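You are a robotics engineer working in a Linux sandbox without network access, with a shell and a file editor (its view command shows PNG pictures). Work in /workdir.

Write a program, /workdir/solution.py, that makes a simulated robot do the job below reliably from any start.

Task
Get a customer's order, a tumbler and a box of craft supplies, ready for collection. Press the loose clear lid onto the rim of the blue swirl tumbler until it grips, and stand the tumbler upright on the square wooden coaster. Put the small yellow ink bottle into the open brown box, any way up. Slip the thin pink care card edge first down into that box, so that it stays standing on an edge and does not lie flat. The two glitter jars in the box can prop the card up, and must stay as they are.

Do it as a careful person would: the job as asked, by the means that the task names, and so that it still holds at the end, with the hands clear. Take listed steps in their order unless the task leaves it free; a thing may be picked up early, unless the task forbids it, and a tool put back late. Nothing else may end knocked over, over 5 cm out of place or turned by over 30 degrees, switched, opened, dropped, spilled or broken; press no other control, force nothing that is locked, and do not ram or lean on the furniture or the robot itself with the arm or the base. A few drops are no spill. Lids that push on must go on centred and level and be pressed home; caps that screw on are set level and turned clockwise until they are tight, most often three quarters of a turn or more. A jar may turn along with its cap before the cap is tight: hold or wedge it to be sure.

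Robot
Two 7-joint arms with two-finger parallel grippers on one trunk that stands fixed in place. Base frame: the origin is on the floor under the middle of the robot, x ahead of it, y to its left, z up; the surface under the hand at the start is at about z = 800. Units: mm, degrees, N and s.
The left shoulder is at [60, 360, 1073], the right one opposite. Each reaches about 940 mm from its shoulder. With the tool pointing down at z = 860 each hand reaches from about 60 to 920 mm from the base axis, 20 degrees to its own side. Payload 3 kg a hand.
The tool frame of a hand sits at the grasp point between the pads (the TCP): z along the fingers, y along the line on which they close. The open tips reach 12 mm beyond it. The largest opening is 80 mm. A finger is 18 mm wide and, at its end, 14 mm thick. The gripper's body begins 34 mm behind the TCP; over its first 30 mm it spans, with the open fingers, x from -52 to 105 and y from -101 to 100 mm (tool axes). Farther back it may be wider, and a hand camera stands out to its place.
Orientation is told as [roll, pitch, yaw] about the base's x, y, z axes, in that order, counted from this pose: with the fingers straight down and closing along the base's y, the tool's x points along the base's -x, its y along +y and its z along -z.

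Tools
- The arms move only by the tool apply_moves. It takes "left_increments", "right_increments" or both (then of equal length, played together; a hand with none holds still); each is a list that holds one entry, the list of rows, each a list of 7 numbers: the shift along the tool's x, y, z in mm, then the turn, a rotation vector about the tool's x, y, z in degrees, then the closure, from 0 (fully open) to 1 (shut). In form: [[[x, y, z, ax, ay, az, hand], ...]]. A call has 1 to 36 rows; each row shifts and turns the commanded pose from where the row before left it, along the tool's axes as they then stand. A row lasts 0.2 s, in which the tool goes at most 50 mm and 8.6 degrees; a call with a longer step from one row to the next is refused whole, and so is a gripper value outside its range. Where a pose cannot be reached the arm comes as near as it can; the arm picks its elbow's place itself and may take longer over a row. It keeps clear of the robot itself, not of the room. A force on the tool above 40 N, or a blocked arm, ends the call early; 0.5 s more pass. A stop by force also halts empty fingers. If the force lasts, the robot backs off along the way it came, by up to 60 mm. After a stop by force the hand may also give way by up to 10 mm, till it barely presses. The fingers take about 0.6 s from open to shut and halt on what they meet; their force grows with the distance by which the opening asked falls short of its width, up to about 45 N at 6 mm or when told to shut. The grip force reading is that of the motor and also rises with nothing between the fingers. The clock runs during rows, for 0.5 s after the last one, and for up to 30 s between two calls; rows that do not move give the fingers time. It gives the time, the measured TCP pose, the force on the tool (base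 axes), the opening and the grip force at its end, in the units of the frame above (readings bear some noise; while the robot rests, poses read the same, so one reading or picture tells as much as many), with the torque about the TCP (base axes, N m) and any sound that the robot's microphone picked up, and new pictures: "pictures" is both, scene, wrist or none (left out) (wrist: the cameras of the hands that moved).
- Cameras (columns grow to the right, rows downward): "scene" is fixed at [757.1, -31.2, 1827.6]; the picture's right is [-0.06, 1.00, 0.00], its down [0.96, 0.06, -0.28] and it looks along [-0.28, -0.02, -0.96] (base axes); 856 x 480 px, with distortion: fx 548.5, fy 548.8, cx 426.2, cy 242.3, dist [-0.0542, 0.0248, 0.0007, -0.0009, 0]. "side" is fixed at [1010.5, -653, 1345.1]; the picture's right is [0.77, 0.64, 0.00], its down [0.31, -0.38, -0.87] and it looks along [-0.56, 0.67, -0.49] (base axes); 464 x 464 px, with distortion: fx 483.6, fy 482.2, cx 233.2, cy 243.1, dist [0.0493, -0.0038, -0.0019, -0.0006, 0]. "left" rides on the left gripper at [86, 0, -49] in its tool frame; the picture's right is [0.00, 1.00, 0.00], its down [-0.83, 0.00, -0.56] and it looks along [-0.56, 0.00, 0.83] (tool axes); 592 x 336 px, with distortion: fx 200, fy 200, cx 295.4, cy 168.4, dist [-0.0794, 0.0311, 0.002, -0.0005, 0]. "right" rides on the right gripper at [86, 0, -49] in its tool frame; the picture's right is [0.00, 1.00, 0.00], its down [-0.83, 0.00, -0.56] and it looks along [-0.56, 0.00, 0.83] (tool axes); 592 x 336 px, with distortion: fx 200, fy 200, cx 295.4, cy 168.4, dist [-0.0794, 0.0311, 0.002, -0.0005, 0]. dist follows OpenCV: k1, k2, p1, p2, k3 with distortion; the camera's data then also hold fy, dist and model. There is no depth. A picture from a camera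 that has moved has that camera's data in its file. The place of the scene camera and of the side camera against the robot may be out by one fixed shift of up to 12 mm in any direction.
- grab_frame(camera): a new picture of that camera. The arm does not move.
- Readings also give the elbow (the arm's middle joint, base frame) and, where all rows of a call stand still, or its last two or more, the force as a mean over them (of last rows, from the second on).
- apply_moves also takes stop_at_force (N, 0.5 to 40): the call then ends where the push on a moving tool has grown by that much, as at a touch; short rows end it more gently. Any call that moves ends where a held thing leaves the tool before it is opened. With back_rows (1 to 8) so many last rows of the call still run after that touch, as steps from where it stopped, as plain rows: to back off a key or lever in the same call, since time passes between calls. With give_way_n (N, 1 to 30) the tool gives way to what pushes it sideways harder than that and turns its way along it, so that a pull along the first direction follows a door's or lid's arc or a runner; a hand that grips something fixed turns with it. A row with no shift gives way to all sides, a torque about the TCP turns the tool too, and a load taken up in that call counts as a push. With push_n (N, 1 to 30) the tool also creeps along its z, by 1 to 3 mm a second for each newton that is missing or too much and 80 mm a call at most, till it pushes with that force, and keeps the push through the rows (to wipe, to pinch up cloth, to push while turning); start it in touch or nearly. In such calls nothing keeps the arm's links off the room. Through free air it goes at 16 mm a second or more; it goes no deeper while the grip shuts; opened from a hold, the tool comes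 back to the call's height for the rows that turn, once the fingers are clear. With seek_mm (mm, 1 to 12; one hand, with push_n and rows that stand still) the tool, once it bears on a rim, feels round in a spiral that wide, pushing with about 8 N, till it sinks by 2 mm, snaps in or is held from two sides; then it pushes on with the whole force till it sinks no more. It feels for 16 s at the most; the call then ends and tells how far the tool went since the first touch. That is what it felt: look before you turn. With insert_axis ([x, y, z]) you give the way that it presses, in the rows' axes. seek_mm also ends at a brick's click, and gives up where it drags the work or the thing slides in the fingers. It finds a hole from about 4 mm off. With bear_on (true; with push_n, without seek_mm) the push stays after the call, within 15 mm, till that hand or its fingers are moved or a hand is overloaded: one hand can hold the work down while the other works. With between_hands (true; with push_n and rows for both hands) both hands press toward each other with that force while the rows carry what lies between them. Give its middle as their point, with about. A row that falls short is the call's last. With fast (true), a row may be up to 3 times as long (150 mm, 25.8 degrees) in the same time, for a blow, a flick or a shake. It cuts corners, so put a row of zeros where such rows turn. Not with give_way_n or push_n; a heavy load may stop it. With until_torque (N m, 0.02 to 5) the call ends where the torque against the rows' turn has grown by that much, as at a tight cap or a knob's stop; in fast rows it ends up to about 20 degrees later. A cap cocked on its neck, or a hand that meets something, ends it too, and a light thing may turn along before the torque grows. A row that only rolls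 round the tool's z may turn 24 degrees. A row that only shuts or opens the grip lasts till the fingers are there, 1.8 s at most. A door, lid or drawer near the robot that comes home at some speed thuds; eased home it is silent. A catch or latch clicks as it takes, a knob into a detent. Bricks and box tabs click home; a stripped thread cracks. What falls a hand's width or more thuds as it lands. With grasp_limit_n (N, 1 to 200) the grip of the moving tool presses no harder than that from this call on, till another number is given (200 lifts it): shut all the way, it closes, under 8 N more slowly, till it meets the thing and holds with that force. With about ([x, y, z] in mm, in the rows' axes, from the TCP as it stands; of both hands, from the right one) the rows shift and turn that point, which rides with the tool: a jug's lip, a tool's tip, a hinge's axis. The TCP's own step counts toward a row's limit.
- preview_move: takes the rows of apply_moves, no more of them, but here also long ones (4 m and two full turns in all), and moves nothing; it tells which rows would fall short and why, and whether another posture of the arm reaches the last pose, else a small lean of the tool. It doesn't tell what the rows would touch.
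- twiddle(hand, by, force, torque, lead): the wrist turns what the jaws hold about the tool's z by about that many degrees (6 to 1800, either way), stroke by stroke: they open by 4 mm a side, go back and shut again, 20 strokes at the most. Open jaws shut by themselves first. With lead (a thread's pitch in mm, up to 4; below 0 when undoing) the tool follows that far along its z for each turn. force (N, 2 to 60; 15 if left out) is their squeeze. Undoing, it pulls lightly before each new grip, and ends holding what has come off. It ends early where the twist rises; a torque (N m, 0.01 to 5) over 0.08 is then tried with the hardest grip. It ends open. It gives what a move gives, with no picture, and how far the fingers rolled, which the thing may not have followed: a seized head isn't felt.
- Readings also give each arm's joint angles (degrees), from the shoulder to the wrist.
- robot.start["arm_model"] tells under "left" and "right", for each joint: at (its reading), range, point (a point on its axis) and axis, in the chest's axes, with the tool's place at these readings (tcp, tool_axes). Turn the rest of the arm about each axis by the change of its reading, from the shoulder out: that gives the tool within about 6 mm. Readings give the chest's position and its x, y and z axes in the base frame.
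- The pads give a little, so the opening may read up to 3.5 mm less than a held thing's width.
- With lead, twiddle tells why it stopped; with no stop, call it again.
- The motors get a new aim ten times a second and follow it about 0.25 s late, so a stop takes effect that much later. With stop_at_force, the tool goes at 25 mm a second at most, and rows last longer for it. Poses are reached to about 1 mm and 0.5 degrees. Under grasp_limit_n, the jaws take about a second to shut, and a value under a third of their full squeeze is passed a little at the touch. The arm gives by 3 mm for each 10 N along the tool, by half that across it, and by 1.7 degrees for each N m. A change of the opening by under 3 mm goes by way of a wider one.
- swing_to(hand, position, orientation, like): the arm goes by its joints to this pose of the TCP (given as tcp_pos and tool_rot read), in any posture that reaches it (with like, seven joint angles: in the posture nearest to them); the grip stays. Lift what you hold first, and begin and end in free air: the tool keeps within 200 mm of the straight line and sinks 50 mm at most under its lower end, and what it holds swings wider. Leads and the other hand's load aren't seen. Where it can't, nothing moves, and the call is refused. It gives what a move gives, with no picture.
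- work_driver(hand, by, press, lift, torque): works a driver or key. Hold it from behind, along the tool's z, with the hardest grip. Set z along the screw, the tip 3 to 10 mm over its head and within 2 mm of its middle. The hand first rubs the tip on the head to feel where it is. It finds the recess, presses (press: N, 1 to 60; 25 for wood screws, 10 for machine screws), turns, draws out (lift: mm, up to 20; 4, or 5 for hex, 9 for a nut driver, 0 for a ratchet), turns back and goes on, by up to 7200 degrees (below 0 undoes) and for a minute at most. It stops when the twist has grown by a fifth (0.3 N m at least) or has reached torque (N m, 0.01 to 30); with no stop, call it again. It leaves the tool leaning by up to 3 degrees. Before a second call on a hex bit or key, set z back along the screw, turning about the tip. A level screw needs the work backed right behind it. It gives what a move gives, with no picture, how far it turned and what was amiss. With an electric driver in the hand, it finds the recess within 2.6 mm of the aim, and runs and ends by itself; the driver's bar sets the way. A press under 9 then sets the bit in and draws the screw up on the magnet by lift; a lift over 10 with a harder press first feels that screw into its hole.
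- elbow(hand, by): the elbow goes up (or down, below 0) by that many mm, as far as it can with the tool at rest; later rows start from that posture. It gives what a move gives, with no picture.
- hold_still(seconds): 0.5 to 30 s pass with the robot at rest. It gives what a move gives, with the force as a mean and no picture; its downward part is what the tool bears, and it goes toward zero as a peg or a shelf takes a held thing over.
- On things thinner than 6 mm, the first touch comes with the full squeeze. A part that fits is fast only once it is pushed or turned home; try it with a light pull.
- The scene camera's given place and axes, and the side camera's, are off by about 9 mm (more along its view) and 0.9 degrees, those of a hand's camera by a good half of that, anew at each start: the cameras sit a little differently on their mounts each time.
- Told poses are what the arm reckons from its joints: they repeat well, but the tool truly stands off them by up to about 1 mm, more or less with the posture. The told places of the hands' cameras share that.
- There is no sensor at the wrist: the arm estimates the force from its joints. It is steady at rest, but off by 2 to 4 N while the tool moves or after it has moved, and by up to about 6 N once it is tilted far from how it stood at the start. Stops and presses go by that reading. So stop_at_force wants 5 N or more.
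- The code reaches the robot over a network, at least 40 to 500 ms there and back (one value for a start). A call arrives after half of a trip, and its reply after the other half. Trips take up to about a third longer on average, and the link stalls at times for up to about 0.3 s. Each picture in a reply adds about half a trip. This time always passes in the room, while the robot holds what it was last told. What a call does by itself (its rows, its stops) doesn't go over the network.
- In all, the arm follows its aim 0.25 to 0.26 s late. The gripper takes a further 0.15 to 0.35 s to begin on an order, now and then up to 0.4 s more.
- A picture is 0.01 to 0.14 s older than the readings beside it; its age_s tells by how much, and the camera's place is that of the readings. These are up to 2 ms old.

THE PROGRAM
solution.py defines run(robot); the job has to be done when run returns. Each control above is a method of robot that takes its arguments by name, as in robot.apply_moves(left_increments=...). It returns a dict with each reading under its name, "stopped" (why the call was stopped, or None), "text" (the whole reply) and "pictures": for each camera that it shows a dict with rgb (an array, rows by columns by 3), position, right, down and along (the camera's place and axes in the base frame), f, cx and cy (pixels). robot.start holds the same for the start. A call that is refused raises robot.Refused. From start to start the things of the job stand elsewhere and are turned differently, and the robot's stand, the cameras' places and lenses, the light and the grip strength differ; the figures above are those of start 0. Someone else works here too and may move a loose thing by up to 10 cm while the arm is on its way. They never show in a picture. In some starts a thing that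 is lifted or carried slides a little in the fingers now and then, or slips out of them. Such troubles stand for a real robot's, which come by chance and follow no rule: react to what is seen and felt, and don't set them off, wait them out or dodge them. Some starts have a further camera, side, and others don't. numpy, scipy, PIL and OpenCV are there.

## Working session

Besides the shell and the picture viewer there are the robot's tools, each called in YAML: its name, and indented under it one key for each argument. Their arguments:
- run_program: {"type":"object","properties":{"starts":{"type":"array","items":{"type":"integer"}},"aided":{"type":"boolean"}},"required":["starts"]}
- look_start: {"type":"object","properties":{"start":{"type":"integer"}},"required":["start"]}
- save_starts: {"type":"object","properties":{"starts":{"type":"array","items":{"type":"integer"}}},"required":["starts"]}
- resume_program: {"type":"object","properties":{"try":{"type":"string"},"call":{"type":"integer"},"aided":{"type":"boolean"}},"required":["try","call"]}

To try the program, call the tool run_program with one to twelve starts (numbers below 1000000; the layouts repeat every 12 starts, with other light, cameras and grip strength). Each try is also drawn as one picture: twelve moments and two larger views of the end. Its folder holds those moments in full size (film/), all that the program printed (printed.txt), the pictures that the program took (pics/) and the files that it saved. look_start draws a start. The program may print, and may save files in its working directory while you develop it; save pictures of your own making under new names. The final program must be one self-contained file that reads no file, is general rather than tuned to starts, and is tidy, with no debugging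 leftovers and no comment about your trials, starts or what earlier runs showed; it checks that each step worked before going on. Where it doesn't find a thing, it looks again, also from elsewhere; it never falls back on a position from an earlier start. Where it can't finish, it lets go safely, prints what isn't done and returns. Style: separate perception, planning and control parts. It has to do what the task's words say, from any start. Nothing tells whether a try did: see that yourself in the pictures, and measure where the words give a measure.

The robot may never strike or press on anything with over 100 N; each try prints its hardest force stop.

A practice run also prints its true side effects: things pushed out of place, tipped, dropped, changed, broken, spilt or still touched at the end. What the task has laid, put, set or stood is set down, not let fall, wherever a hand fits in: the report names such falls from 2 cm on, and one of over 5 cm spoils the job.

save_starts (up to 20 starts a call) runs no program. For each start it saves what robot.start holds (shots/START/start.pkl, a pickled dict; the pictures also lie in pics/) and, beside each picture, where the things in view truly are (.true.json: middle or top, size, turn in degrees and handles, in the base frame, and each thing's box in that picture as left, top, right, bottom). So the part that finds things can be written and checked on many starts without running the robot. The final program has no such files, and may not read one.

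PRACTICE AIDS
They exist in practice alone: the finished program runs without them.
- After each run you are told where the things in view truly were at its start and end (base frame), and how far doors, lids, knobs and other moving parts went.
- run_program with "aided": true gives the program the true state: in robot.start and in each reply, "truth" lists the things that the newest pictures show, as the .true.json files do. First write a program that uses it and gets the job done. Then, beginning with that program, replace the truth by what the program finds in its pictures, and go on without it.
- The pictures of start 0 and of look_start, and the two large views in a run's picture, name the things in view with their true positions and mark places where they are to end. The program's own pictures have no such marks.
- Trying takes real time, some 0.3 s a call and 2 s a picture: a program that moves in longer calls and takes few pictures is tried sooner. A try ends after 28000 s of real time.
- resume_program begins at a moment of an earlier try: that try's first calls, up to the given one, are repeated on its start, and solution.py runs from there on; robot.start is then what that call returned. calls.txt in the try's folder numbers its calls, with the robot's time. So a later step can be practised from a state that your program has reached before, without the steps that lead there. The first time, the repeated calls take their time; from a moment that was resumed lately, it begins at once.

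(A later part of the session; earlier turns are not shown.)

```bash
cd /workdir/dev; cat src/22_fit.py src/24_find.py
```

```text
@dataclass
class Sighting:
    """A shape fitted to a view, with the edge pixels that bear the fit out."""
    place: np.ndarray
    quality: float  # 0 to 1
    edges: dict = field(default_factory=dict)
    jars: list = field(default_factory=list)


CELL = 2.5


def mean_seen(values, otherwise=0.0):
    seen = np.isfinite(values)
    return float(values[seen].mean()) if seen.any() else otherwise


def region_cells(region):
    (x0, x1), (y0, y1) = region
    return grid(np.arange(x0, x1, CELL), np.arange(y0, y1, CELL))


def around(xy, reach):
    return (xy[0] - reach, xy[0] + reach), (xy[1] - reach, xy[1] + reach)


def peaks(score, count, least):
    rows, columns = np.nonzero((score == maximum_filter(score, 9)) & (score > least))
    order = np.argsort(-score[rows, columns])[:count]
    return list(zip(rows[order], columns[order]))


def propose(view, shape, region, count=4):
    """Rough places at which the cue drops across the shape's outline all round."""
    pad = int((shape.radius + np.hypot(*shape.half) + shape.band) / CELL) + 2
    cells = region_cells(np.array(region) + [-pad * CELL, pad * CELL])
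    top = view.cue_at(shape.cue, lift(cells, (shape.low + shape.top) / 2))
    rows, columns = top.shape[0] - 2 * pad, top.shape[1] - 2 * pad

    def window(point):
        i, j = np.round(point / CELL).astype(int) + pad
        return top[i:i + rows, j:j + columns]

    yaws, scores = shape.yaws(), []
    for yaw in yaws:
        total, seen = np.zeros((2, rows, columns), np.float32)
        for point, normal in zip(*shape.outline(np.array([0, 0, yaw]), 24)):
            drop = window(point - normal * shape.band) - window(point + normal * shape.band)
            known = np.isfinite(drop)
            total += np.where(known, np.clip(drop, -0.3, 0.7), 0)
            seen += known
        scores.append(total / np.maximum(seen, 14) / 0.7)
    best, turn = np.max(scores, axis=0), np.argmax(scores, axis=0)
    return [np.r_[cells[i + pad, j + pad], yaws[turn[i, j]]] for i, j in peaks(best, count, 0.25)]


def trace_edges(view, shape, place, swell, reach):
    """Looks for the steepest drop of the cue across the outline, widened by swell mm, up to
    reach pixels away."""
    camera = view.camera
    points, normals, tangents = shape.contour(place, camera.position)
    outward = lift(normals, 0)
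    points = points + outward * swell
    start = camera.project(points)
    across, along = (camera.project(points + step) - start for step in (outward, tangents))
    scale = np.abs(across[:, 0] * along[:, 1] - across[:, 1] * along[:, 0])
    scale = np.maximum(scale / np.maximum(np.linalg.norm(along, axis=1), 1e-6), 0.05)
    steps = np.arange(-reach - 2, reach + 2.01, 0.25)
    offsets = steps / scale[:, None]
    profile = view.cue_at(shape.cue, points[:, None] + outward[:, None] * offsets[..., None])
    visible = np.isfinite(profile).all(axis=1)
    profile = np.nan_to_num(profile)
    slope = profile[:, 4:-12] - profile[:, 12:-4]
    steps = steps[8:-8]
    best = np.argmax(slope * (1 - 0.4 * (steps / reach) ** 2), axis=1)
    rows = np.arange(len(points))
    crest = np.maximum(slope - 0.7 * slope[rows, best, None], 0)
    crest *= np.abs(steps - steps[best, None]) <= 1.5
    offset = (crest @ steps) / np.maximum(crest.sum(axis=1), 1e-9) / scale
    strong = visible & (slope[rows, best] > 0.1) & (profile[rows, best] - profile[rows, best + 16] > 0.2)
    return dict(points=points[:, :2], normals=normals, z=points[:, 2], scale=scale, offset=offset,
                visible=visible, strong=strong)


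def fit(view, shape, place, reaches=(6, 3, 2)):
    """Draws the shape's outline onto the edges near a rough place."""
    place, swell = np.array(place, float), 0.0
    for reach in reaches:
        edges = trace_edges(view, shape, place, swell, reach)
        normals, arms, scale = edges["normals"], edges["points"] - place[:2], edges["scale"]
        turning = np.radians(arms[:, 0] * normals[:, 1] - arms[:, 1] * normals[:, 0])
        system = np.column_stack([normals, turning, np.ones(len(arms))]) * scale[:, None]
        wanted, change = edges["offset"] * scale, np.zeros(4)
        for width in np.geomspace(reach, 0.6, 5):
            weight = edges["strong"] / (1 + ((wanted - system @ change) / width) ** 2) ** 2
            change = np.linalg.solve((system.T * weight) @ system + np.diag([0.01, 0.01, 0.01, 1.0]),
                                     (system.T * weight) @ wanted - [0, 0, 0, swell])
        place, swell = place + change[:3], swell + change[3]
    good = edges["strong"] & (np.abs(wanted - system @ change) < np.maximum(0.9, 1.0 * scale))
    found = edges["points"] + normals * edges["offset"][:, None]
    kept = dict(pixels=view.camera.project(lift(found, edges["z"]))[good], z=edges["z"][good],
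                scale=scale[good], index=np.flatnonzero(good))
    filled = mean_seen(view.cue_at(shape.fill, shape.inside(place, view.camera.position)))
    quality = good.mean() / max(edges["visible"].mean(), 0.55) * ramp(filled, 0.3, 0.65)
    zoom = view.camera.doubt / max(view.camera.position[2] - shape.top, 30)
    leeway = 2.5 / scale.mean() + zoom * (shape.radius + np.mean(shape.half))
    return Sighting(place, quality * ramp(abs(swell) / leeway, 1.6, 1.0), kept)


def solve_mount(shape, pictures, sightings):
    """The mount of a hand's camera with which sightings of one thing from several sides agree,
    the thing's place, and how far (pixels) the worst picture stays off."""
    def misses(values):
        points, normals = shape.outline(values[6:9], 96)
        for picture, sighting in zip(pictures, sightings):
            edges = sighting.edges
            xy = Camera(picture, values[:6]).onto_plane(edges["pixels"], edges["z"])
            if shape.radius:
                outside = np.linalg.norm(xy - values[6:8], axis=1) - shape.radius
            else:
                outside = np.sum((xy - points[edges["index"]]) * normals[edges["index"]], axis=1)
            yield outside * edges["scale"] - values[9] - values[10] * edges["scale"]

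    def residuals(values):
        spread = np.array([4, 4, 4, 0.4, 0.4, 0.4, 100, 100, 100, 0.5, 0.5])
        return np.concatenate([*misses(values), (values - first) / spread])

    first = np.r_[np.zeros(6), sightings[0].place, 0, 0]
    values = least_squares(residuals, first, loss="soft_l1").x
    return values[:6], values[6:9], max(np.sqrt(np.mean(m ** 2)) for m in misses(values))


def find_flat(view, shape, region, hints):
    return [fit(view, shape, place) for place in hints + propose(view, shape, region)]


def find_rim(view, shape, region, hints):
    """Dark openings with a blue wall under them."""
    found, eye = find_flat(view, shape, region, hints), view.camera.position
    for sighting in found:
        if distance(eye[:2], sighting.place[:2]) > 4 * TUMBLER_RADIUS:
            blue = view.cue_at(WALL.fill, WALL.inside(sighting.place, eye))
            sighting.quality *= ramp(mean_seen(blue, 0.2), 0.05, 0.25)
    return found


def find_wall(view, shape, region, hints):
    """Blue walls with no blue beside or over them."""
    cells, eye = region_cells(region)[::2, ::2], view.camera.position
    flanks = cells[..., None, :] + shape.radials(cells, eye, [-1, 1]) * (shape.radius + 6)
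    crown = cells[..., None, :] + shape.radials(cells, eye, [-0.6, 0, 0.6]) * (shape.radius - 7)
    outside = [lift(flanks, shape.top - down) for down in (10, 70, 130)] + [lift(crown, shape.top)]
    score = 0
    for sign, points in ((1, shape.inside(cells, eye)), (-1, np.concatenate(outside, -2))):
        blue = view.cue_at(shape.fill, points)
        score += sign * np.nansum(blue, -1) / np.maximum(np.isfinite(blue).sum(-1), 0.6 * blue.shape[-1])
    places = hints + [np.r_[cells[i, j], 0] for i, j in peaks(score, 3, 0.3)]
    return [fit(view, shape, place, (8, 4, 3, 2)) for place in places]


def find_bottle(view, shape, region, hints):
    """Spots of yellow with a black cap over them and mostly bare table round them."""
    cells = region_cells(np.array(region) + [-35, 35])
    ink, cap, bare = (np.nan_to_num(view.cue_at(cue, lift(cells, TABLE + z)), nan=unseen)
                      for cue, z, unseen in (("yellow", 27, 0), ("cap", 68, 0), ("grey", 27, 0.7)))
    ring = cv2.circle(np.zeros((27, 27), np.float32), (13, 13), 12, 1.0, 2)
    ink, cap = cv2.blur(ink, (11, 11)), cv2.blur(cap, (7, 7))
    slant = np.linalg.norm(cells - view.camera.position[:2], axis=2) / (view.camera.position[2] - TABLE)
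    expected = 0.12 + 0.3 * ramp(slant, 0.1, 0.6)  # from straight above the cap hides most of the ink
    score = (ramp(ink / expected, 0.2, 1.0) * ramp(cap, 0.3, 0.8)
             * ramp(cv2.filter2D(bare, -1, ring / ring.sum()), 0.25, 0.6))
    found = []
    for i, j in peaks(score * (1 + 0.1 * ink + 0.2 * cap), 3, 0.3):
        sighting = fit(view, shape, np.r_[cells[i, j], 0], (4, 3, 2))
        sighting.quality = score[i, j] * ramp(sighting.quality, -0.2, 0.6)
        found.append(sighting)
    return found


def find_box(view, shape, region, hints):
    """Brown boxes round two white jar lids."""
    region = np.array(region) + [-60, 60]
    lids = [fit(view, JAR, place, (4, 2, 2)) for place in propose(view, JAR, region, 6)]
    found = []
    for one, other in itertools.combinations([lid for lid in lids if lid.quality > 0.35], 2):
        span = other.place[:2] - one.place[:2]
        if 40 < np.linalg.norm(span) < 200:
            yaw = np.degrees(np.arctan2(span[1], span[0]))
            sighting = fit(view, shape, np.r_[one.place[:2] + span / 2, yaw], (8, 4, 2))
            sighting.jars = [one.place[:2], other.place[:2]]
            found.append(sighting)
    if not any(sighting.quality > 0.6 for sighting in found):
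        found += [fit(view, shape, place, (8, 4, 2)) for place in hints]
    return found


def sightings(view, shape, region, hints=()):
    """Where the view may show the thing, the likeliest place first. Hints are tried as well."""
    finder = {RIM: find_rim, WALL: find_wall, RAISED_WALL: find_wall, CAP: find_bottle, BOX: find_box}
    found = finder.get(shape, find_flat)(view, shape, region, list(hints))
    return sorted(found, key=lambda sighting: -sighting.quality)


WORKSPACE = ((350.0, 1080.0), (-750.0, 750.0))


def agreed(views, shape, region=WORKSPACE):
    """The sightings that the views bear out best, with their votes, the best first."""
    seen = [sightings(view, shape, region) for view in views]
    ranked = []
    for sighting in itertools.chain(*seen):
        votes = sum(max([0] + [other.quality - 0.35 for other in found
                               if distance(other.place[:2], sighting.place[:2]) < 40])
                    for found in seen)
        if sighting.quality > 0.5:
            ranked.append((votes, sighting))
    return sorted(ranked, key=lambda entry: (-entry[0], -entry[1].quality))


@dataclass
class Edge:
    """The table's edge toward the robot: a point on it and the heading square onto the table."""
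    point: np.ndarray
    inward: float

    def depth(self, xy):
        return (np.asarray(xy) - self.point) @ heading(self.inward)


def find_table_edge(views, guess, reach, width, length):
    """The straight line within reach of the guess across which the views change colour most,
    over a strip of that width and length; None if no line stands out."""
    depths, along = np.arange(-reach - width, reach + width + 1.0), np.arange(-length / 2, length / 2, 8)
    angles = guess.inward + np.arange(-4, 4.1, 0.5)
    strength = np.zeros((len(angles), len(depths) - width))
    for view, (i, angle) in itertools.product(views, enumerate(angles)):
        pixels = view.camera.project(lift(grid(depths, along) @ turn_matrix(angle).T + guess.point, TABLE))
        change = 0
        for weight, channel in ((1, view.light), (2, view.red), (2, view.blue)):
            strip = sample(np.where(view.clear, channel, np.nan), pixels)
            change = change + weight * np.abs(cv2.blur(np.nan_to_num(strip[width:] - strip[:-width]), (5, 3)))
        line = np.minimum(change, 0.2).mean(axis=1)
        strength[i] += np.sqrt(np.maximum(line - np.median(line), 0)) / len(views)
    i, j = np.unravel_index(np.argmax(strength), strength.shape)
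    crest = np.maximum(strength[i] - 0.8 * strength[i, j], 0) * (np.abs(np.arange(strength.shape[1]) - j) <= width)
    if strength[i, j] < 0.12:
        return None
    depth = np.average(depths[:-width] + width / 2, weights=crest)
    return Edge(guess.point + heading(angles[i]) * depth, angles[i])
```

```bash
cd /workdir/dev; cat src/30_planning.py src/40_control.py
```

```text
# ----------------------------------------------------------------------------------------------
# Planning
# ----------------------------------------------------------------------------------------------

def box_points(x, y, z, spacing=18.0):
    """Points on the surface of the box that spans the three ranges."""
    ticks = [np.linspace(a, b, int(np.ceil((b - a) / spacing)) + 1) for a, b in (x, y, z)]
    grid = np.stack(np.meshgrid(*ticks, indexing="ij"), -1)
    surface = np.ones(grid.shape[:3], bool)
    surface[1:-1, 1:-1, 1:-1] = False
    return grid[surface]


GRIPPER_BODY = np.vstack([box_points((-22, 22), (-101, 101), (-64, -34)),
                          box_points((-32, 32), (-104, 104), (-100, -64)),
                          box_points((-52, -22), (-22, 22), (-80, -34)),
                          box_points((62, 108), (-24, 24), (-85, -34))])


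class ArmModel:
    """Kinematics and rough shape of one arm."""

    def __init__(self, start, side):
        model, chest = start["arm_model"][side], np.array(start["chest position"])
        self.zero = np.array(model["at"])
        self.low, self.high = np.array(model["range"], float).T
        self.low[3] = 30.0  # the elbow is stretched out here
        self.points = np.array(model["point"]) + chest
        self.axes = np.array(model["axis"]) / np.linalg.norm(model["axis"], axis=1)[:, None]
        self.cross = np.array([np.cross(np.eye(3), axis) for axis in self.axes])
        self.tcp = np.array(model["tcp"]) + chest
        self.tool = np.array(model["tool_axes"]).T
        self.mirror = 1.0 if side == "right" else -1.0

    def forward(self, joints):
        """The tool's place and axes, and a point on each joint's axis and its direction."""
        angles = np.radians(joints - self.zero)[:, None, None]
        turns = (np.eye(3) + np.sin(angles) * self.cross
                 + (1 - np.cos(angles)) * self.cross @ self.cross)
        rotation, shift, points, axes = np.eye(3), np.zeros(3), [], []
        for turn, point, axis in zip(turns, self.points, self.axes):
            points.append(rotation @ point + shift)
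            axes.append(rotation @ axis)
            rotation = rotation @ turn
            shift = points[-1] - rotation @ point
        return rotation @ self.tcp + shift, rotation @ self.tool, np.array(points), np.array(axes)

    def solve(self, pose, joints, rounds=12):
        """The nearby joint angles that give the pose, or None."""
        wanted = tool_axes(pose)
        for _ in range(rounds):
            tcp, tool, points, axes = self.forward(joints)
            error = np.r_[(pose[:3] - tcp) / 300, Rotation.from_matrix(wanted @ tool.T).as_rotvec()]
            if np.linalg.norm(error) < 3e-3:
                return joints
            jacobian = np.vstack([np.cross(axes, tcp - points).T / 300, axes.T])
            change = jacobian.T @ np.linalg.solve(jacobian @ jacobian.T + 1e-3 * np.eye(6), error)
            change = np.degrees(change)
            joints = joints + change * min(1.0, 20 / np.abs(change).max())
        return None

    def may_reach(self, pose):
        """A quick test that rules out poses that are plainly too far off."""
        axis = tool_axes(pose)[:, 2]
        offset = pose[:3] - 207 * axis - self.points[0]
        along = offset @ axis
        return np.hypot(along, np.sqrt(offset @ offset - along ** 2) - 88) < 712

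    def has_slack(self, joints, margin=8.0):
        return joints is not None and min((joints - self.low).min(),
                                          (self.high - joints).min()) > margin

    def balls(self, joints):
        """Centres and radii of balls that cover the arm from the elbow to the gripper."""
        tcp, tool, points, axes = self.forward(joints)
        elbow, wrist = points[3], points[5]
        forearm, inward = axes[4] * self.mirror, axes[5] * self.mirror
        balls = [(tcp - tool[:, 2] * back, 52) for back in (135, 170, 207, 240)]
        balls += [(tcp - tool[:, 2] * 128 + tool[:, 1] * across, 34) for across in (-55, 55)]
        balls += [(wrist, 60), (wrist + inward * 70, 60), (elbow, 95)]
        balls += [(wrist - forearm * back + inward * out, radius)
                  for back, out, radius in ((70, 90, 45), (140, 70, 55), (210, 20, 70),
                                            (290, 0, 70))]
        return np.array([b[0] for b in balls]), np.array([b[1] for b in balls], float)


@dataclass
class Block:
    """An upright obstacle: a rectangle, widened all round by radius, up to the height top."""
    xy: np.ndarray
    top: float
    half: tuple = (0.0, 0.0)
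    radius: float = 0.0
    yaw: float = 0.0

    def gaps(self, points):
        beyond = np.abs((points[:, :2] - self.xy) @ turn_matrix(self.yaw)) - self.half
        side = (np.linalg.norm(np.maximum(beyond, 0), axis=1)
                + np.minimum(beyond.max(axis=1), 0) - self.radius)
        above = points[:, 2] - self.top
        return (np.hypot(np.maximum(side, 0), np.maximum(above, 0))
                + np.minimum(np.maximum(side, above), 0))


@dataclass
class Balls:
    """An obstacle made of balls."""
    centres: np.ndarray
    radii: np.ndarray

    def gaps(self, points):
        return (np.linalg.norm(points[:, None] - self.centres, axis=2) - self.radii).min(axis=1)


def least_gap(points, obstacles, radii=0.0):
    return min([np.inf] + [(obstacle.gaps(points) - radii).min() for obstacle in obstacles])


def gripper_gap(pose, obstacles):
    return least_gap(GRIPPER_BODY @ tool_axes(pose).T + pose[:3], obstacles)


def rehearse(model, joints, route, obstacles):
    """The least room that the arm has along the route; minus infinity if it cannot follow it."""
    room = np.inf
    for start, goal in zip(route, route[1:]):
        for pose in between(start, goal, 60, 20):
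            joints = model.solve(pose, joints)
            if not model.has_slack(joints):
                return -np.inf
            centres, radii = model.balls(joints)
            room = min(room, gripper_gap(pose, obstacles), least_gap(centres, obstacles, radii))
    return room


CLUTTER = TABLE + 120  # what is carried stays above this, to clear the things that are not tracked
EMPTY = 50.0  # how far an empty hand is taken to hang down from its grasp point


def route_over(start, goal, blocks, hang):
    """The way up, across and down for a hand whose load hangs down that far."""
    change = np.abs(goal - start)
    if np.hypot(*change[:2]) < 20 and change[3:].max() < 5:
        return [goal]
    line = lift(np.linspace(start[:2], goal[:2], 12), TABLE)
    height = hang + max([CLUTTER] + [b.top + 15 for b in blocks if b.gaps(line).min() < 140])
    return [at_height(start, max(height, start[2])), at_height(goal, max(height, goal[2])), goal]


def route_through(start, stops, blocks, hang):
    """The way to the first stop with an empty hand, and on to the others with the load."""
    route = [start]
    for i, stop in enumerate(stops):
        route += route_over(route[-1], stop, blocks, hang if i else EMPTY)
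    return route


def grip_pose(point, yaw, pitch=0.0, roll=0.0, ahead=0.0):
    """The pose at which the point lies on the tool's axis, that far ahead of the grasp point."""
    pose = make_pose(point, point[2], yaw, pitch, roll)
    return shifted(pose, -ahead * tool_axes(pose)[:, 2])


def windings(yaw, period=360.0):
    """The yaws within the wrist's range that are the same as this one, the least wound first."""
    return sorted((y for y in wrap(yaw, period) + period * np.arange(-4, 5) if abs(y) < 225), key=abs)


def stances(pitches):
    """Yaws and pitches with which to take hold of a round thing, the plainest first."""
    return [(yaw, pitch) for pitch in pitches for yaw in windings(0.0, 15.0) if abs(yaw) <= 180]


# ----------------------------------------------------------------------------------------------
# Control
# ----------------------------------------------------------------------------------------------

OPEN = 80.0


class Hand:
    """One arm with its gripper and camera, and their newest readings."""

    def __init__(self, robot, side):
        self.robot, self.side = robot, side
        self.outward = 1.0 if side == "left" else -1.0
        self.model = ArmModel(robot.start, side)
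        self.mount = None  # of the camera, once measured
        self.opening = OPEN  # as last asked for
        self.load = None  # the corners of what it holds, in the tool's axes
        self.sounds = ""
        self.read(robot.start, np.zeros(6))

    def read(self, reply, expected):
        self.pose = np.r_[reply[self.side + "_tcp_pos"], reply[self.side + "_tool_rot"]]
        self.pose[3:] = expected[3:] + wrap(self.pose[3:] - expected[3:])
        self.joints = np.array(reply[self.side + "_joint angles"])
        self.width = reply[self.side + "_width"]
        self.force = np.array(reply[self.side + "_force"])
        self.sounds += str(reply.get("heard", ""))
        self.stopped = reply["stopped"]

    def play(self, poses, **options):
        """One call through the poses."""
        rows = []
        for start, goal in zip([self.pose] + poses, poses):
            axes = tool_axes(start)
            turn = Rotation.from_matrix(axes.T @ tool_axes(goal)).as_rotvec(degrees=True)
            rows.append(np.r_[axes.T @ (goal - start)[:3], turn, 1 - self.opening / OPEN].tolist())
        reply = self.robot.apply_moves(**{self.side + "_increments": [rows]}, **options)
        self.read(reply, (self.pose + poses[-1]) / 2)

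    def follow(self, route, step=40.0, turn=7.0, **options):
        """Moves through the route's poses. Tells whether nothing stopped it."""
        poses = []
        for goal in route:
            poses += between(poses[-1] if poses else self.pose, goal, step, turn)
        for i in range(0, len(poses), 30):
            self.play(poses[i:i + 30], **options)
            if self.stopped:
                return False
        return True

    def move(self, *route, step=40.0, turn=7.0, **options):
        """Moves through free air."""
        if not self.follow(route, step, turn, **options):
            raise Setback(f"the {self.side} hand was stopped: {self.stopped}")
        if distance(self.pose[:3], route[-1][:3]) > 12:
            raise Setback(f"the {self.side} hand did not get where it should")

    def settle(self, pose, within=0.4):
        """Moves to a pose close by and trims what is left over."""
        self.move(pose, step=15)
        for _ in range(3):
            if distance(self.pose[:2], pose[:2]) > within or np.abs(self.pose - pose)[3:].max() > 0.4:
                self.play([self.pose + 0.7 * (pose - self.pose)])

    def lower(self, by, force=6.0, step=4.0):
        """Goes straight down until it meets something. Tells whether it did."""
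        return not self.follow([raised(self.pose, -by)], step, stop_at_force=force)

    def rise(self, by, step=20.0):
        self.move(raised(self.pose, by), step=step)

    def swing(self, pose, like):
        try:
            reply = self.robot.swing_to(hand=self.side, position=pose[:3].tolist(),
                                        orientation=wrap(pose[3:]).tolist(), like=list(map(float, like)))
        except self.robot.Refused as refusal:
            raise Setback(f"the {self.side} arm cannot swing round: {refusal}") from refusal
        self.read(reply, pose)
        if self.stopped:
            raise Setback(f"the {self.side} hand was stopped: {self.stopped}")

    def open(self, opening=OPEN):
        self.opening, self.load = opening, None
        self.play([self.pose])

    def grip(self, force, widths):
        """Shuts the fingers on a thing whose width is in that range."""
        self.opening = 0.0
        self.play([self.pose], grasp_limit_n=force)
        self.play([self.pose] * 2)
        self.check_hold(widths)

    def check_hold(self, widths):
        if not widths[0] <= self.width <= widths[1]:
            raise Setback(f"the {self.side} hand does not hold the thing ({self.width} mm)")

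    def carry(self, corners):
        """Notes that the hand now holds the thing with these corners."""
        self.load = (corners - self.pose[:3]) @ tool_axes(self.pose)

    def picture(self):
        return self.robot.grab_frame(camera=self.side)["pictures"][self.side]

    def view(self, picture=None):
        """What the hand's camera sees now, but for the hand itself and its load."""
        view = View(picture or self.picture(), self.mount)
        inner, slack = self.width / 2, 7.0 if self.mount is None else 2.5
        parts = [box_points((-30, 24), (-100, 100), (-40, -33), 200)]
        for sign in (-1, 1):
            tip = box_points((-9 - slack, 9 + slack), (inner - slack, inner + 15 + slack),
                             (-6, 12 + slack), 50)
            root = box_points((-12, 12 + slack), (inner - slack, inner + 28 + slack), (-34, -30), 50)
            parts.append(np.vstack([tip, root]) * [1, sign, 1])
        for part in parts + ([] if self.load is None else [self.load]):
            view.hide(part @ tool_axes(self.pose).T + self.pose[:3])
        return view

    def as_obstacle(self):
        centres, radii = self.model.balls(self.joints)
        gripper = np.array([[0, -70, -60], [0, 70, -60], [0, 0, -30], [80, 0, -60]])
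        return Balls(np.vstack([centres, gripper @ tool_axes(self.pose).T + self.pose[:3]]),
                     np.r_[radii, [55] * len(gripper)])
```

```bash
cd /workdir/dev; cat src/50_bench.py hook.py build.sh exp.sh
```

```text
# ----------------------------------------------------------------------------------------------
# The job
# ----------------------------------------------------------------------------------------------

class Bench:
    """The two hands and what is known of the table: finds things, and gets hands to them."""

    def __init__(self, robot):
        self.robot = robot
        self.hands = [Hand(robot, "right"), Hand(robot, "left")]
        self.places = {}  # by the thing's name, for those that stand loose on the table
        self.jars = []
        self.mistaken = []  # names and spots at which a closer look found nothing
        self.survey_views = []

    # What is in the way

    def blocks(self, *but):
        """The things on the table as obstacles, but for those named."""
        forms = {"tumbler": dict(top=RIM.top + 8, radius=TUMBLER_RADIUS),
                 "box": dict(top=JAR.top, half=BOX.half),
                 "coaster": dict(top=COASTER.top, half=COASTER.half),
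                 "bottle": dict(top=TABLE + 90, radius=15.0)}
        return [Block(place[:2], yaw=place[2], **forms[name])
                for name, place in self.places.items() if name in forms and name not in but]

    def other(self, hand):
        return self.hands[hand is self.hands[0]]

    def nearest_hands(self, xy):
        return sorted(self.hands, key=lambda hand: distance(hand.model.points[0, :2], xy))

    def choose(self, options, wanted=20.0, hang=EMPTY, but=()):
        """Of the options (a hand and the poses that it is to visit), the first that leaves the
        wanted room all the way, or else the roomiest."""
        blocks, best, most = self.blocks(*but), None, 4.0
        for hand, stops in options:
            if min(gripper_gap(stop, blocks) for stop in stops) <= most:
                continue
            if not all(hand.model.may_reach(stop) for stop in stops):
                continue
            room = rehearse(hand.model, hand.joints, route_through(hand.pose, stops, blocks, hang), blocks)
            if room >= wanted:
                return hand, stops
            if room > most + 1:
                best, most = (hand, stops), room
        if best is None:
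            raise Setback("no way to reach it was found")
        return best

    # Getting about

    def park(self, hand):
        rest = make_pose((420, 450 * hand.outward), TABLE + 400, 0)
        if distance(hand.pose, rest) > 20:
            hand.move(*route_over(hand.pose, rest, self.blocks(), EMPTY))

    def travel(self, hand, pose, hang=EMPTY):
        self.park(self.other(hand))
        hand.move(*route_over(hand.pose, pose, self.blocks(), hang))

    # Finding things

    def fixed_views(self):
        return [View(self.robot.grab_frame(camera=name)["pictures"][name])
                for name in ("scene",) if name in self.robot.start["pictures"]]

    def survey(self):
        """Looks over the table with the arms out of the way."""
        for hand in self.hands:
            self.park(hand)
        self.survey_views = [hand.view() for hand in self.hands] + self.fixed_views()

    def outlooks(self):
        """Further views of the table, one by one."""
        for xy, yaw in (((430, 150), 0), ((430, -200), 0), ((600, 380), -60), ((600, -420), 60),
                        ((660, 100), -140), ((660, -220), 140)):
            hand = self.nearest_hands(xy)[0]
            self.travel(hand, make_pose(xy, TABLE + 300, yaw))
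            yield hand.view()

    def pick_out(self, shape, views, votes):
        """Notes the place on which the views agree, if there is one."""
        for count, sighting in agreed(views, shape):
            if count >= votes and not any(name == shape.name and distance(xy, sighting.place[:2]) < 40
                                          for name, xy in self.mistaken):
                self.note(shape, sighting)
                return True
        return False

    def note(self, shape, sighting):
        self.places[shape.name] = sighting.place
        if sighting.jars:
            self.jars = sighting.jars

    def find(self, shape):
        """The thing's place; it is searched for if it is not known."""
        if shape.name not in self.places:
            self.survey()
            views, outlooks = list(self.survey_views), self.outlooks()
            while not self.pick_out(shape, views, 0.8):
                view = next(outlooks, None)
                if view is None:
                    if self.pick_out(shape, views, 0.3):
                        break
                    raise Setback(f"the {shape.name} is nowhere to be seen")
                views.append(view)
        return self.places[shape.name]

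    def sight(self, view, shape, least=0.6):
        """The thing in a close view, looked for round its last place."""
        if shape.name != "tumbler" and "tumbler" in self.places:
            view.hide(upright_corners(self.places["tumbler"], TUMBLER_RADIUS + 2, TABLE, RIM.top + 8))
        last = self.places[shape.name]
        found = sightings(view, shape, around(last, 130), [last])
        if not found or found[0].quality < least:
            return None
        if shape.half[0]:
            period = 90 if shape is COASTER else 180
            yaw = last[2] + wrap(found[0].place[2] - last[2], period)
            if abs(yaw - found[0].place[2]) > 1:
                again = fit(view, shape, np.r_[found[0].place[:2], yaw], (2,))
                found[0].place, found[0].edges = again.place, again.edges
        return found[0]

    def track(self, hand, shape, picture=None):
        """Takes the thing's place from the hand's camera. Tells by how much it has changed."""
        last = self.places[shape.name]
        sighting = self.sight(hand.view(picture), shape)
        if sighting is None:
            self.mistaken.append((shape.name, self.places.pop(shape.name)[:2]))
            raise Setback(f"the {shape.name} is not where it was thought to be")
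        self.note(shape, sighting)
        return sighting.place - last

    def calibrate(self, hand, shape):
        """Measures how the hand's camera sits, from pictures of one thing taken all round."""
        if hand.mount is not None:
            return
        self.find(shape)
        pictures, seen = [], []
        low = max(shape.top + 43, TABLE + 160)
        for yaw, z in ((0, low + 100), (-45, low), (60, low), (165, low)):
            xy = self.places[shape.name][:2]
            _, (pose,) = self.choose((hand, [make_pose(xy + heading(turned) * back, z + up, turned)])
                                     for up in (0, 50, 110) for back in (0, 30, -30)
                                     for turned in -hand.outward * yaw + np.array([0, 20, -20]))
            self.travel(hand, pose)
            hand.play([hand.pose])
            pictures.append(hand.picture())
            self.track(hand, shape, pictures[-1])
            seen.append(self.sight(hand.view(pictures[-1]), shape))
        mount, place, miss = solve_mount(shape, pictures, seen)
        if miss < 1.5:
            seen = [fit(View(picture, mount), shape, place, (3, 2)) for picture in pictures]
            mount, place, miss = solve_mount(shape, pictures, seen)
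        if not miss < 1.0:
            raise Setback(f"the pictures of the {shape.name} do not agree")
        hand.mount, self.places[shape.name] = mount, place

    def approach(self, shape, plan, above, hang=EMPTY, back=0.0):
        """Brings a hand over the first of the poses that plan gives, and looks. If the thing is
        elsewhere by then, it plans anew. Gives the hand and that pose, set right by the look."""
        for _ in range(4):
            hand, stops = plan()
            self.travel(hand, shifted(stops[0], lift(-back * heading(stops[0][5]), above)), hang)
            hand.play([hand.pose])
            change = self.track(hand, shape)
            if np.hypot(*change[:2]) < 10 and abs(change[2]) < 3:
                return hand, shifted(stops[0], change[:2])
        raise Setback(f"the {shape.name} does not keep still")

    def refit(self, view, shape):
        return fit(view, shape, self.places[shape.name], (4, 3, 2))

    def confirm(self, hand, shape, within=4.0):
        """A last look from close by, to see that the thing has not been moved."""
        place = self.places[shape.name]
        sighting = self.refit(hand.view(), shape)
        if within < 900 and (sighting.quality < 0.3 or distance(sighting.place[:2], place[:2]) > within):
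            raise Setback(f"the {shape.name} has been moved")



# ---- development hook ----
import pickle, traceback, builtins
np.set_printoptions(precision=1, suppress=True, linewidth=200)
_NAMES={'blue swirl tumbler':'tumbler','tumbler lid':'lid','wooden coaster':'coaster','yellow ink bottle':'bottle','packing box':'box','care card':'card'}
_out=open('trace.txt','w'); _true={}; _state={'n':0}; _views=[]
def print(*a):
    builtins.print('[%d]'%_state['n'],*a,file=_out,flush=True)
    if a and str(a[0]).startswith(('SETBACK','Not done','EVENT')): builtins.print('[%d]'%_state['n'],*a)
class _Spy:
    def __init__(s,robot): s._r=robot; s.start=robot.start; s.Refused=robot.Refused; s.last=robot.start; s.see(robot.start,'start'); s.rel={}
    def see(s,r,name):
        if 'left_tcp_pos' in r: s.last=r
        for t in r.get('truth',[]):
            if t['name'] in _NAMES and 'centre' in t:
                k=_NAMES[t['name']]; now=np.array([*t['centre'],t['yaw'],t['tilt']],float); old=_true.get(k); _true[k]=now
                if old is not None and (distance(old[:3],now[:3])>1.5 or abs(wrap(old[3]-now[3]))>2 or abs(old[4]-now[4])>1):
                    rel=''
                    for side in ('left','right'):
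                        p=np.r_[s.last[side+'_tcp_pos'],s.last[side+'_tool_rot']]
                        if distance(p[:3],now[:3])<130: rel+=f" in {side} {(now[:3]-p[:3])@tool_axes(p)} w {s.last[side+'_width']}"
                    print('      true',k,now,rel)
                    if distance(old[:2],now[:2])>25 and abs(old[2]-now[2])<2 and all(distance(s.last[side+'_tcp_pos'],now[:3])>40 and s.last[side+'_width']>75 or s.last[side+'_tcp_pos'][2]>now[2]+20 and s.last[side+'_width']>25 and k!='tumbler' for side in ('left','right')): print('EVENT moved',k,old,now,rel)
        if r.get('stopped') or r.get('heard'): print('      ',name,'stopped:',r.get('stopped'),'heard:',r.get('heard'))
        if r.get('heard') not in (None,'snap') or 'leaves' in str(r.get('stopped')) or 'left the' in str(r.get('stopped')): print('EVENT',r.get('heard'),r.get('stopped'))
        if 'out of reach' in r.get('text',''): print('EVENT out of reach')
    def __getattr__(s,name):
        f=getattr(s._r,name)
        def call(**kw):
            r=f(**kw); _state['n']+=1; s.see(r,name)
            if 'seek_mm' in kw: print([l for l in r['text'].split('\n') if not l.startswith(('left','right','chest','time'))])
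            return r
        return call
_sight=Bench.sight
def _sight2(self,view,shape,*a,**k):
    last=self.places[shape.name].copy(); r=_sight(self,view,shape,*a,**k); t=_true.get(shape.name)
    print('   see',shape.name,None if r is None else (r.place, 'q %.2f'%r.quality,'err',None if t is None else r.place[:2]-t[:2]))
    p=dict(view.camera.picture); p['png']=cv2.imencode('.png',p.pop('rgb'))[1]
    _views.append(dict(n=_state['n'],shape=shape.name,pic=p,last=last,true=dict(_true),clear=cv2.imencode('.png',view.clear)[1],position=view.camera.position,axes=view.camera.axes))
    return r
Bench.sight=_sight2
_refit=Bench.refit
def _refit2(self,view,shape):
    last=self.places[shape.name].copy(); r=_refit(self,view,shape); t=_true.get(shape.name)
    print('   refit',shape.name,r.place-last, 'q %.2f'%r.quality,'err',None if t is None else r.place[:2]-t[:2])
    p=dict(view.camera.picture); p['png']=cv2.imencode('.png',p.pop('rgb'))[1]
    _views.append(dict(n=_state['n'],shape=shape.name,refit=True,pic=p,last=last,true=dict(_true),clear=cv2.imencode('.png',view.clear)[1],position=view.camera.position,axes=view.camera.axes))
    return r
Bench.refit=_refit2
_travel=Bench.travel
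def _travel2(self,hand,pose,*a,**k):
    _travel(self,hand,pose,*a,**k); print('   at',hand.side,hand.pose,hand.joints.round())
Bench.travel=_travel2
_run=run
def run(robot):
    try: _run(_Spy(robot))
    finally:
        print('END',{k:v for k,v in _true.items()}); pickle.dump(_views,open('views.pkl','wb'))
#!/bin/bash
cd /workdir; cat dev/src/*.py > solution.py; [ "$1" = final ] || cat dev/hook.py >> solution.py; python -m py_compile solution.py && wc -l solution.py; rm -rf __pycache__
#!/bin/bash
cd /workdir; cat dev/src/*.py $1 dev/hook.py > solution.py; python -m py_compile solution.py; rm -rf __pycache__
```

```bash
cd /workdir/dev; cat src/60_job.py
```

```text
LID_WIDTHS, TUMBLER_WIDTHS = (70.0, 77.0), (67.0, 77.0)
BOTTLE_WIDTHS, CARD_WIDTHS = (8.0, 31.0), (0.6, 4.0)
FINGERTIP = 12.3  # beyond the grasp point
LID_GRIP = 9.5  # the middle of the lid's brim is held this far beyond the grasp point
BRIM = 4.0  # from the brim's middle to its faces
PLUG = 7.5  # how far the lid reaches into the tumbler


class Job(Bench):
    """The steps of the job. Each raises Setback unless it has seen or felt that it worked."""

    def begin(self):
        self.tumbler = RIM
        first = [hand.view(self.robot.start["pictures"][hand.side]) for hand in self.hands]
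        self.note_all(first + [View(self.robot.start["pictures"]["scene"])], [RIM])
        self.survey()
        self.note_all(first + self.survey_views, (RIM, LID, COASTER, BOX, CAP, CARD))
        self.edge = find_table_edge(self.survey_views, Edge(np.array([400.0, 0.0]), 0.0), 130, 12, 900)

    def note_all(self, views, shapes):
        for shape in shapes:
            self.pick_out(shape, views, 0.8)

    # The lid

    def plan_lid(self):
        lid, rim = self.find(LID), self.find(RIM)
        return self.choose(
            (hand, [grip_pose(lift(lid[:2], LID.top - BRIM), yaw, pitch, ahead=LID_GRIP),
                    grip_pose(lift(rim[:2], RIM.top + BRIM), yaw, pitch, ahead=LID_GRIP)])
            for pitches in ((0,), (10, -10), (20, -20)) for hand in self.nearest_hands(rim[:2])
            for yaw, pitch in stances(pitches))

    def take_lid(self):
        def plan():
            self.calibrate(self.plan_lid()[0], RIM)
            return self.plan_lid()

        hand, grasp = self.approach(LID, plan, 130)
        hand.open()
        hand.settle(raised(grasp, 45))
        self.confirm(hand, LID)
        hand.settle(raised(grasp, 18))
        if hand.lower(hand.pose[2] - grasp[2], force=8):
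            raise Setback("the fingers came down on the lid")
        hand.settle(grasp)
        hand.grip(200, LID_WIDTHS)
        axes, lid = tool_axes(hand.pose), self.places.pop("lid")
        middle = (lift(lid[:2], LID.top - BRIM) - hand.pose[:3]) @ axes * [1, 0, 1]
        hand.carry(upright_corners(lid, LID.radius + 1, TABLE + 6, LID.top))
        hand.rise(30, step=10)
        hand.check_hold(LID_WIDTHS)
        return hand, grasp, middle

    def seat_lid(self, hand, grasp, middle):
        def seat():
            pose = make_pose(self.places["tumbler"], RIM.top + BRIM, grasp[5], grasp[4])
            return shifted(pose, -tool_axes(pose) @ middle)

        self.approach(RIM, lambda: (hand, [shifted(seat(), heading(grasp[5]) * 35)]), 75)
        hand.check_hold(LID_WIDTHS)
        rim, yaw = self.places["tumbler"][:2], grasp[5]
        level = make_pose(rim, 0, yaw, grasp[4])
        toe = middle + lift(heading(yaw) * RIM.radius, -BRIM - PLUG) @ tool_axes(level)

        def tilted(ahead, height, tilt):
            pose = make_pose(rim + heading(yaw) * (RIM.radius + ahead), RIM.top + height, yaw, grasp[4] + tilt)
            return shifted(pose, -tool_axes(pose) @ toe)

        hand.move(tilted(-7, 20, 13))
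        self.confirm(hand, RIM, 999)
        for attempt in range(3):
            hand.settle(tilted(-7, 7, 13), within=0.7)
            way = [tilted(-7, -3, 13), tilted(5, -3, 13), tilted(5.5, -4, 0), tilted(0, -5.5, 0)]
            hand.follow(way, step=1.5, turn=1.3, stop_at_force=7)
            print("seat", hand.pose - way[-1])
            if hand.pose[2] - way[-1][2] < 2.0 and abs(hand.pose[4] - grasp[4]) < 1.5:
                break
            hand.rise(14, step=4)
        else:
            raise Setback("the lid does not go into the rim")
        hand.settle(way[-1], within=0.7)
        if not hand.lower(6, force=5, step=1):
            raise Setback("the tumbler is not under the lid")
        print("seated", hand.pose - way[-1], hand.sounds)
        hand.open()
        hand.rise(40)
        self.tumbler = WALL

    def press_lid(self):
        rim = self.places["tumbler"]
        top = lift(rim[:2], RIM.top + 2 * BRIM)
        hand, (touch,) = self.choose((hand, [grip_pose(top, yaw, pitch, ahead=FINGERTIP)])
                                     for hand in self.nearest_hands(rim[:2]) if hand.mount is not None
                                     for yaw, pitch in [(hand.pose[5], 0)] + stances((0, 15, -15)))
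        self.travel(hand, raised(touch, 25))
        hand.open(0.0)
        hand.settle(raised(touch, 12), within=1.0)
        if not hand.lower(20, step=2):
            raise Setback("the lid is not on the tumbler")
        height = hand.pose[2] - touch[2]
        print("press height", height, hand.sounds)
        if height < 3.0:
            hand.follow([raised(hand.pose, -6)] * 3, step=2)
            print("pressed", hand.pose[2] - touch[2], hand.force, hand.sounds)
        hand.move(raised(touch, 30), step=10)
        hand.open()
        if height >= 3.0:
            raise Setback("the lid stands proud of the rim")

    def close_tumbler(self):
        self.seat_lid(*self.take_lid())
        self.press_lid()

    # The tumbler

    def plan_tumbler(self):
        rim, coaster = self.find(self.tumbler), self.find(COASTER)
        body = self.blocks("box", "coaster", "bottle")

        def options():
            for pitches in ((0,), (10, -10)):
                for hand in self.nearest_hands(coaster[:2]):
                    for yaw, pitch in stances(pitches):
                        grasps = (grip_pose(lift(rim[:2], RIM.top - depth), yaw, pitch, ahead=5 * bool(pitch))
                                  for depth in range(17, 5, -2))
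                        grasp = next((g for g in grasps if gripper_gap(g, body) > 4), None)
                        if grasp is not None:
                            yield hand, [grasp, shifted(grasp, lift(coaster[:2] - rim[:2], COASTER.top - TABLE))]

        return self.choose(options(), hang=205, but=["tumbler"])

    def stand_tumbler(self):
        def plan():
            self.calibrate(self.plan_tumbler()[0], COASTER)
            return self.plan_tumbler()

        hand, grasp = self.approach(WALL, plan, 70, back=80)
        hand.open()
        hand.settle(raised(grasp, 42))
        if hand.lower(hand.pose[2] - grasp[2], force=6):
            raise Setback("the fingers came down on the tumbler")
        hand.grip(200, TUMBLER_WIDTHS)
        rim = self.places.pop("tumbler")
        hand.carry(upright_corners(rim, TUMBLER_RADIUS + 1, TABLE, RIM.top + 8))
        hang = grasp[2] - TABLE
        hand.rise(20, step=7)

        def stand():
            return shifted(grasp, lift(self.places["coaster"][:2] - rim[:2], COASTER.top - TABLE))

        self.approach(COASTER, lambda: (hand, [stand()]), CLUTTER - COASTER.top, hang)
        hand.check_hold(TUMBLER_WIDTHS)
        hand.settle(raised(stand(), 15), within=1.0)
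        self.confirm(hand, COASTER, 999)
        if not hand.lower(21, force=5, step=3):
            raise Setback("the tumbler did not come to stand")
        print("stand height", hand.pose[2] - stand()[2])
        self.places["tumbler"] = np.r_[self.places["coaster"][:2], 0]
        hand.open()
        hand.rise(75, step=15)
        hand.move(shifted(hand.pose, -80 * heading(grasp[5])))
        hand.play([hand.pose])
        change = self.track(hand, RAISED_WALL)
        print("tumbler off the coaster's middle", change)
        if np.hypot(*change[:2]) > 12:
            raise Setback("the tumbler stands off the coaster's middle")

    # The bottle

    def plan_bottle_berth(self, hands):
        box = self.find(BOX)
        ends = [box[:2] + heading(box[2]) * side * (BOX.half[0] - 30) for side in (-1, 1)]
        return self.choose(((hand, [make_pose(end, TABLE + 68, yaw)])
                            for hand in hands
                            for end in sorted(ends, key=lambda e: distance(e, hand.model.points[0, :2]))
                            for yaw in windings(box[2], 180)), wanted=7)

    def pack_bottle(self):
        def plan():
            bottle = self.find(CAP)
            hand, (berth,) = self.plan_bottle_berth(self.nearest_hands(bottle[:2]))
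            self.calibrate(hand, CARD)
            return self.choose(((hand, [make_pose(bottle, TABLE + 64, yaw)])
                                for yaw, _ in [(berth[5], 0)] + stances((0,))), but=["bottle"])

        hand, grasp = self.approach(CAP, plan, 100)
        hand.open(50.0)
        hand.settle(raised(grasp, 48), within=1.0)
        self.confirm(hand, CAP)
        if hand.lower(hand.pose[2] - grasp[2], force=8):
            raise Setback("the fingers came down on the bottle")
        hand.grip(25, BOTTLE_WIDTHS)
        hand.carry(upright_corners(self.places.pop("bottle"), 16, TABLE, TABLE + 90))
        hand.rise(20, step=10)
        _, berth = self.approach(BOX, lambda: self.plan_bottle_berth([hand]), 140, hang=70)
        hand.check_hold(BOTTLE_WIDTHS)
        hand.settle(raised(berth, 25), within=1.0)
        if not hand.lower(30, force=5, step=3):
            raise Setback("the bottle did not come to stand")
        print("bottle height", hand.pose[2] - berth[2])
        self.confirm(hand, BOX, 999)
        hand.open(38.0)
        hand.rise(90)

    # The card

    def plan_pinch(self):
        """The hand that is to take the card, and the card's place at the table's edge for that."""
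        card, edge = self.find(CARD), self.edge
        table = Block(edge.point + heading(edge.inward) * 1000, TABLE, (1000.0, 2000.0), yaw=edge.inward)
        abreast = card[:2] + heading(edge.inward) * (OVERHUNG - edge.depth(card[:2]))
        for hand in self.nearest_hands(card[:2]):
            for aside, slant in itertools.product(sorted(range(-240, 241, 30), key=abs), (20, 28, 12)):
                place = np.r_[abreast + heading(edge.inward + 90) * aside, edge.inward + slant * hand.outward]
                route = pinch_route(hand, place)
                joints = hand.model.solve(route[0], LEVEL_POSTURE, rounds=40)
                if (hand.model.has_slack(joints, 12) and 100 < place[1] * hand.outward < 320
                        and rehearse(hand.model, joints, route, self.blocks()) > 25
                        and gripper_gap(route[-1], [table]) > 8):
                    return hand, place
        raise Setback("there is no room at the table's edge to take the card")

    def slide_card(self, hand, goal, spread):
        """Presses both fingertips on the card and slides it to the goal: spread along it, so that
        it turns with them, or close together across it."""
        def plan():
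            card = self.places["card"]
            turn = wrap(goal[2] - card[2], 180) if spread else 0.0
            inward = heading(self.edge.inward + wrap(card[2] - self.edge.inward, 180))
            offset = inward * (25 if self.edge.depth(goal[:2]) < 50 else 0)
            return self.choose(((hand, [make_pose(card[:2] + offset, CARD.top + FINGERTIP, yaw),
                                        make_pose(goal[:2] + offset, CARD.top + FINGERTIP, yaw + 1.08 * turn)])
                                for yaw in (windings(card[2] + 90, 180) if spread else
                                            windings(card[2], 180) + windings(card[2], 15))), wanted=15)

        self.approach(CARD, plan, 110)
        _, (start, end) = plan()
        hand.open(OPEN if spread else 30.0)
        hand.settle(raised(start, 12), within=1.0)
        self.confirm(hand, CARD)
        if not hand.lower(20, step=2):
            raise Setback("the fingers did not meet the card")
        hand.follow([raised(hand.pose, -3.5)], step=2)
        print("slide", spread, hand.pose[2], hand.force)
        done = hand.follow([at_height(end, hand.pose[2])], step=10, turn=4)
        self.places["card"] = self.places["card"] + (hand.pose - start)[[0, 1, 5]]
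        hand.rise(10, step=5)
        hand.rise(100)
        self.track(hand, CARD)
        print("card at", self.places["card"], "goal", goal, done)

    def offer_card(self):
        """Slides the card to where it juts out over the table's edge."""
        hand = self.plan_pinch()[0]
        self.calibrate(hand, CARD)
        self.measure_edge(hand)
        for _ in range(8):
            hand, goal = self.plan_pinch()
            card = self.places["card"]
            askew = abs(wrap(goal[2] - card[2], 180))
            astray = abs((goal - card)[:2] @ heading(self.edge.inward + 90))
            depth = self.edge.depth(card[:2])
            if askew < 8 and astray < 20 and abs(depth - OVERHUNG) < 3:
                return hand, np.r_[card[:2], goal[2] + wrap(card[2] - goal[2], 180)]
            inside = shifted_place(goal, heading(self.edge.inward) * (75 - OVERHUNG))
            if askew < 7:
                self.slide_card(hand, goal, spread=False)
            elif depth > 12 + 55 * abs(heading(card[2]) @ heading(self.edge.inward)) + 9 and depth < 90:
                self.slide_card(hand, inside, spread=True)
            else:
                self.slide_card(hand, inside, spread=False)
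        raise Setback("the card will not slide to the table's edge")

    def measure_edge(self, hand):
        card = self.places["card"][:2]
        spot = card - heading(self.edge.inward) * self.edge.depth(card)
        _, (pose,) = self.choose((hand, [make_pose(spot + heading(self.edge.inward) * 95, z, self.edge.inward, 25)])
                                 for z in (TABLE + 160, TABLE + 280))
        self.travel(hand, pose)
        hand.play([hand.pose])
        edge = find_table_edge([hand.view()], Edge(spot, self.edge.inward), 30, 4, 400)
        if edge is None:
            raise Setback("the table's edge does not show")
        self.edge = edge
        print("edge", edge)

    def plan_card_slot(self, hand):
        box = self.find(BOX)
        middle = np.mean(self.jars, axis=0)
        middle = box[:2] + heading(box[2]) * ((middle - box[:2]) @ heading(box[2]))
        sides = sorted((heading(box[2] + turn) for turn in (90, -90)), key=lambda side: side[0])

        def options():
            for side, lean in itertools.product(sides, (6.0, -6.0)):
                foot = lift(middle + side * (34.5 + 0.75 * lean), TABLE + 4 + 10)
                for yaw in windings(box[2], 180):
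                    roll = lean * np.sign(side @ heading(yaw + 90))
                    yield hand, [grip_pose(foot, yaw, roll=roll, ahead=2 * CARD.half[0] - PINCH_DEPTH)]

        def with_entry():
            for _, (slot,) in options():
                if hand.model.may_reach(backed(slot, 125)):
                    yield hand, [slot]

        return self.choose(with_entry())

    def pack_card(self):
        hand, card = self.offer_card()
        route = pinch_route(hand, card)
        self.travel(hand, make_pose(route[0][:2], TABLE + 220, route[0][5]))
        hand.open(30.0)
        hand.swing(route[0], LEVEL_POSTURE)
        hand.move(route[1], step=25)
        hand.settle(route[1], within=1.0)
        hand.move(route[2], step=5, stop_at_force=8)
        hand.grip(200, CARD_WIDTHS)
        self.places.pop("card")
        hand.rise(20, step=7)
        over = shifted(route[2], lift(heading(card[2]) * 70, 220))
        hand.move(at_height(route[2], over[2]), over)
        upright = make_pose(over[:2] + heading(card[2]) * 30, TABLE + 250, -90 * hand.outward)
        hand.swing(upright, hand.model.solve(upright, DOWN_POSTURE, rounds=40))
        hand.check_hold(CARD_WIDTHS)
        self.approach(BOX, lambda: (hand, [backed(self.plan_card_slot(hand)[1][0], 125)]), 0, hang=120)
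        _, (slot,) = self.plan_card_slot(hand)
        hand.settle(backed(slot, 100), within=1.0)
        hand.check_hold(CARD_WIDTHS)
        hand.move(slot, step=8)
        self.confirm(hand, BOX, 999)
        hand.open(40.0)
        hand.move(backed(slot, 100), step=15)
        hand.view()

    def recover(self):
        for hand in self.hands:
            if hand.load is None:
                hand.follow([raised(hand.pose, 30)])


OVERHUNG = 25.0  # how far inside the table's edge the card's middle lies when it is taken
PINCH_DEPTH = 14.0
LEVEL_POSTURE = np.array([40.0, 40, 10, 145, -110, 100, 90])
DOWN_POSTURE = np.array([15.0, 10, 5, 100, 0, 75, -60])


def shifted_place(place, offset):
    return place + np.r_[offset, 0]


def backed(pose, by):
    return shifted(pose, -by * tool_axes(pose)[:, 2])


def pinch_route(hand, card):
    pinch = grip_pose(lift(card[:2], TABLE + 1), card[2] - 90 * hand.outward, roll=90 * hand.outward,
                      ahead=CARD.half[0] - PINCH_DEPTH)
    return [raised(backed(pinch, 50), 150), backed(pinch, 50), pinch]


def run(robot):
    job = Job(robot)
    job.begin()
    for step in (job.close_tumbler, job.stand_tumbler, job.pack_bottle, job.pack_card):
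        for attempt in range(3):
            try:
                step()
                break
            except Setback as setback:
                print("SETBACK", step.__name__, setback)
                if any(hand.opening == 0 for hand in job.hands):
                    return
                job.recover()
        else:
            return
    for hand in job.hands:
        job.park(hand)
    job.fixed_views()
```

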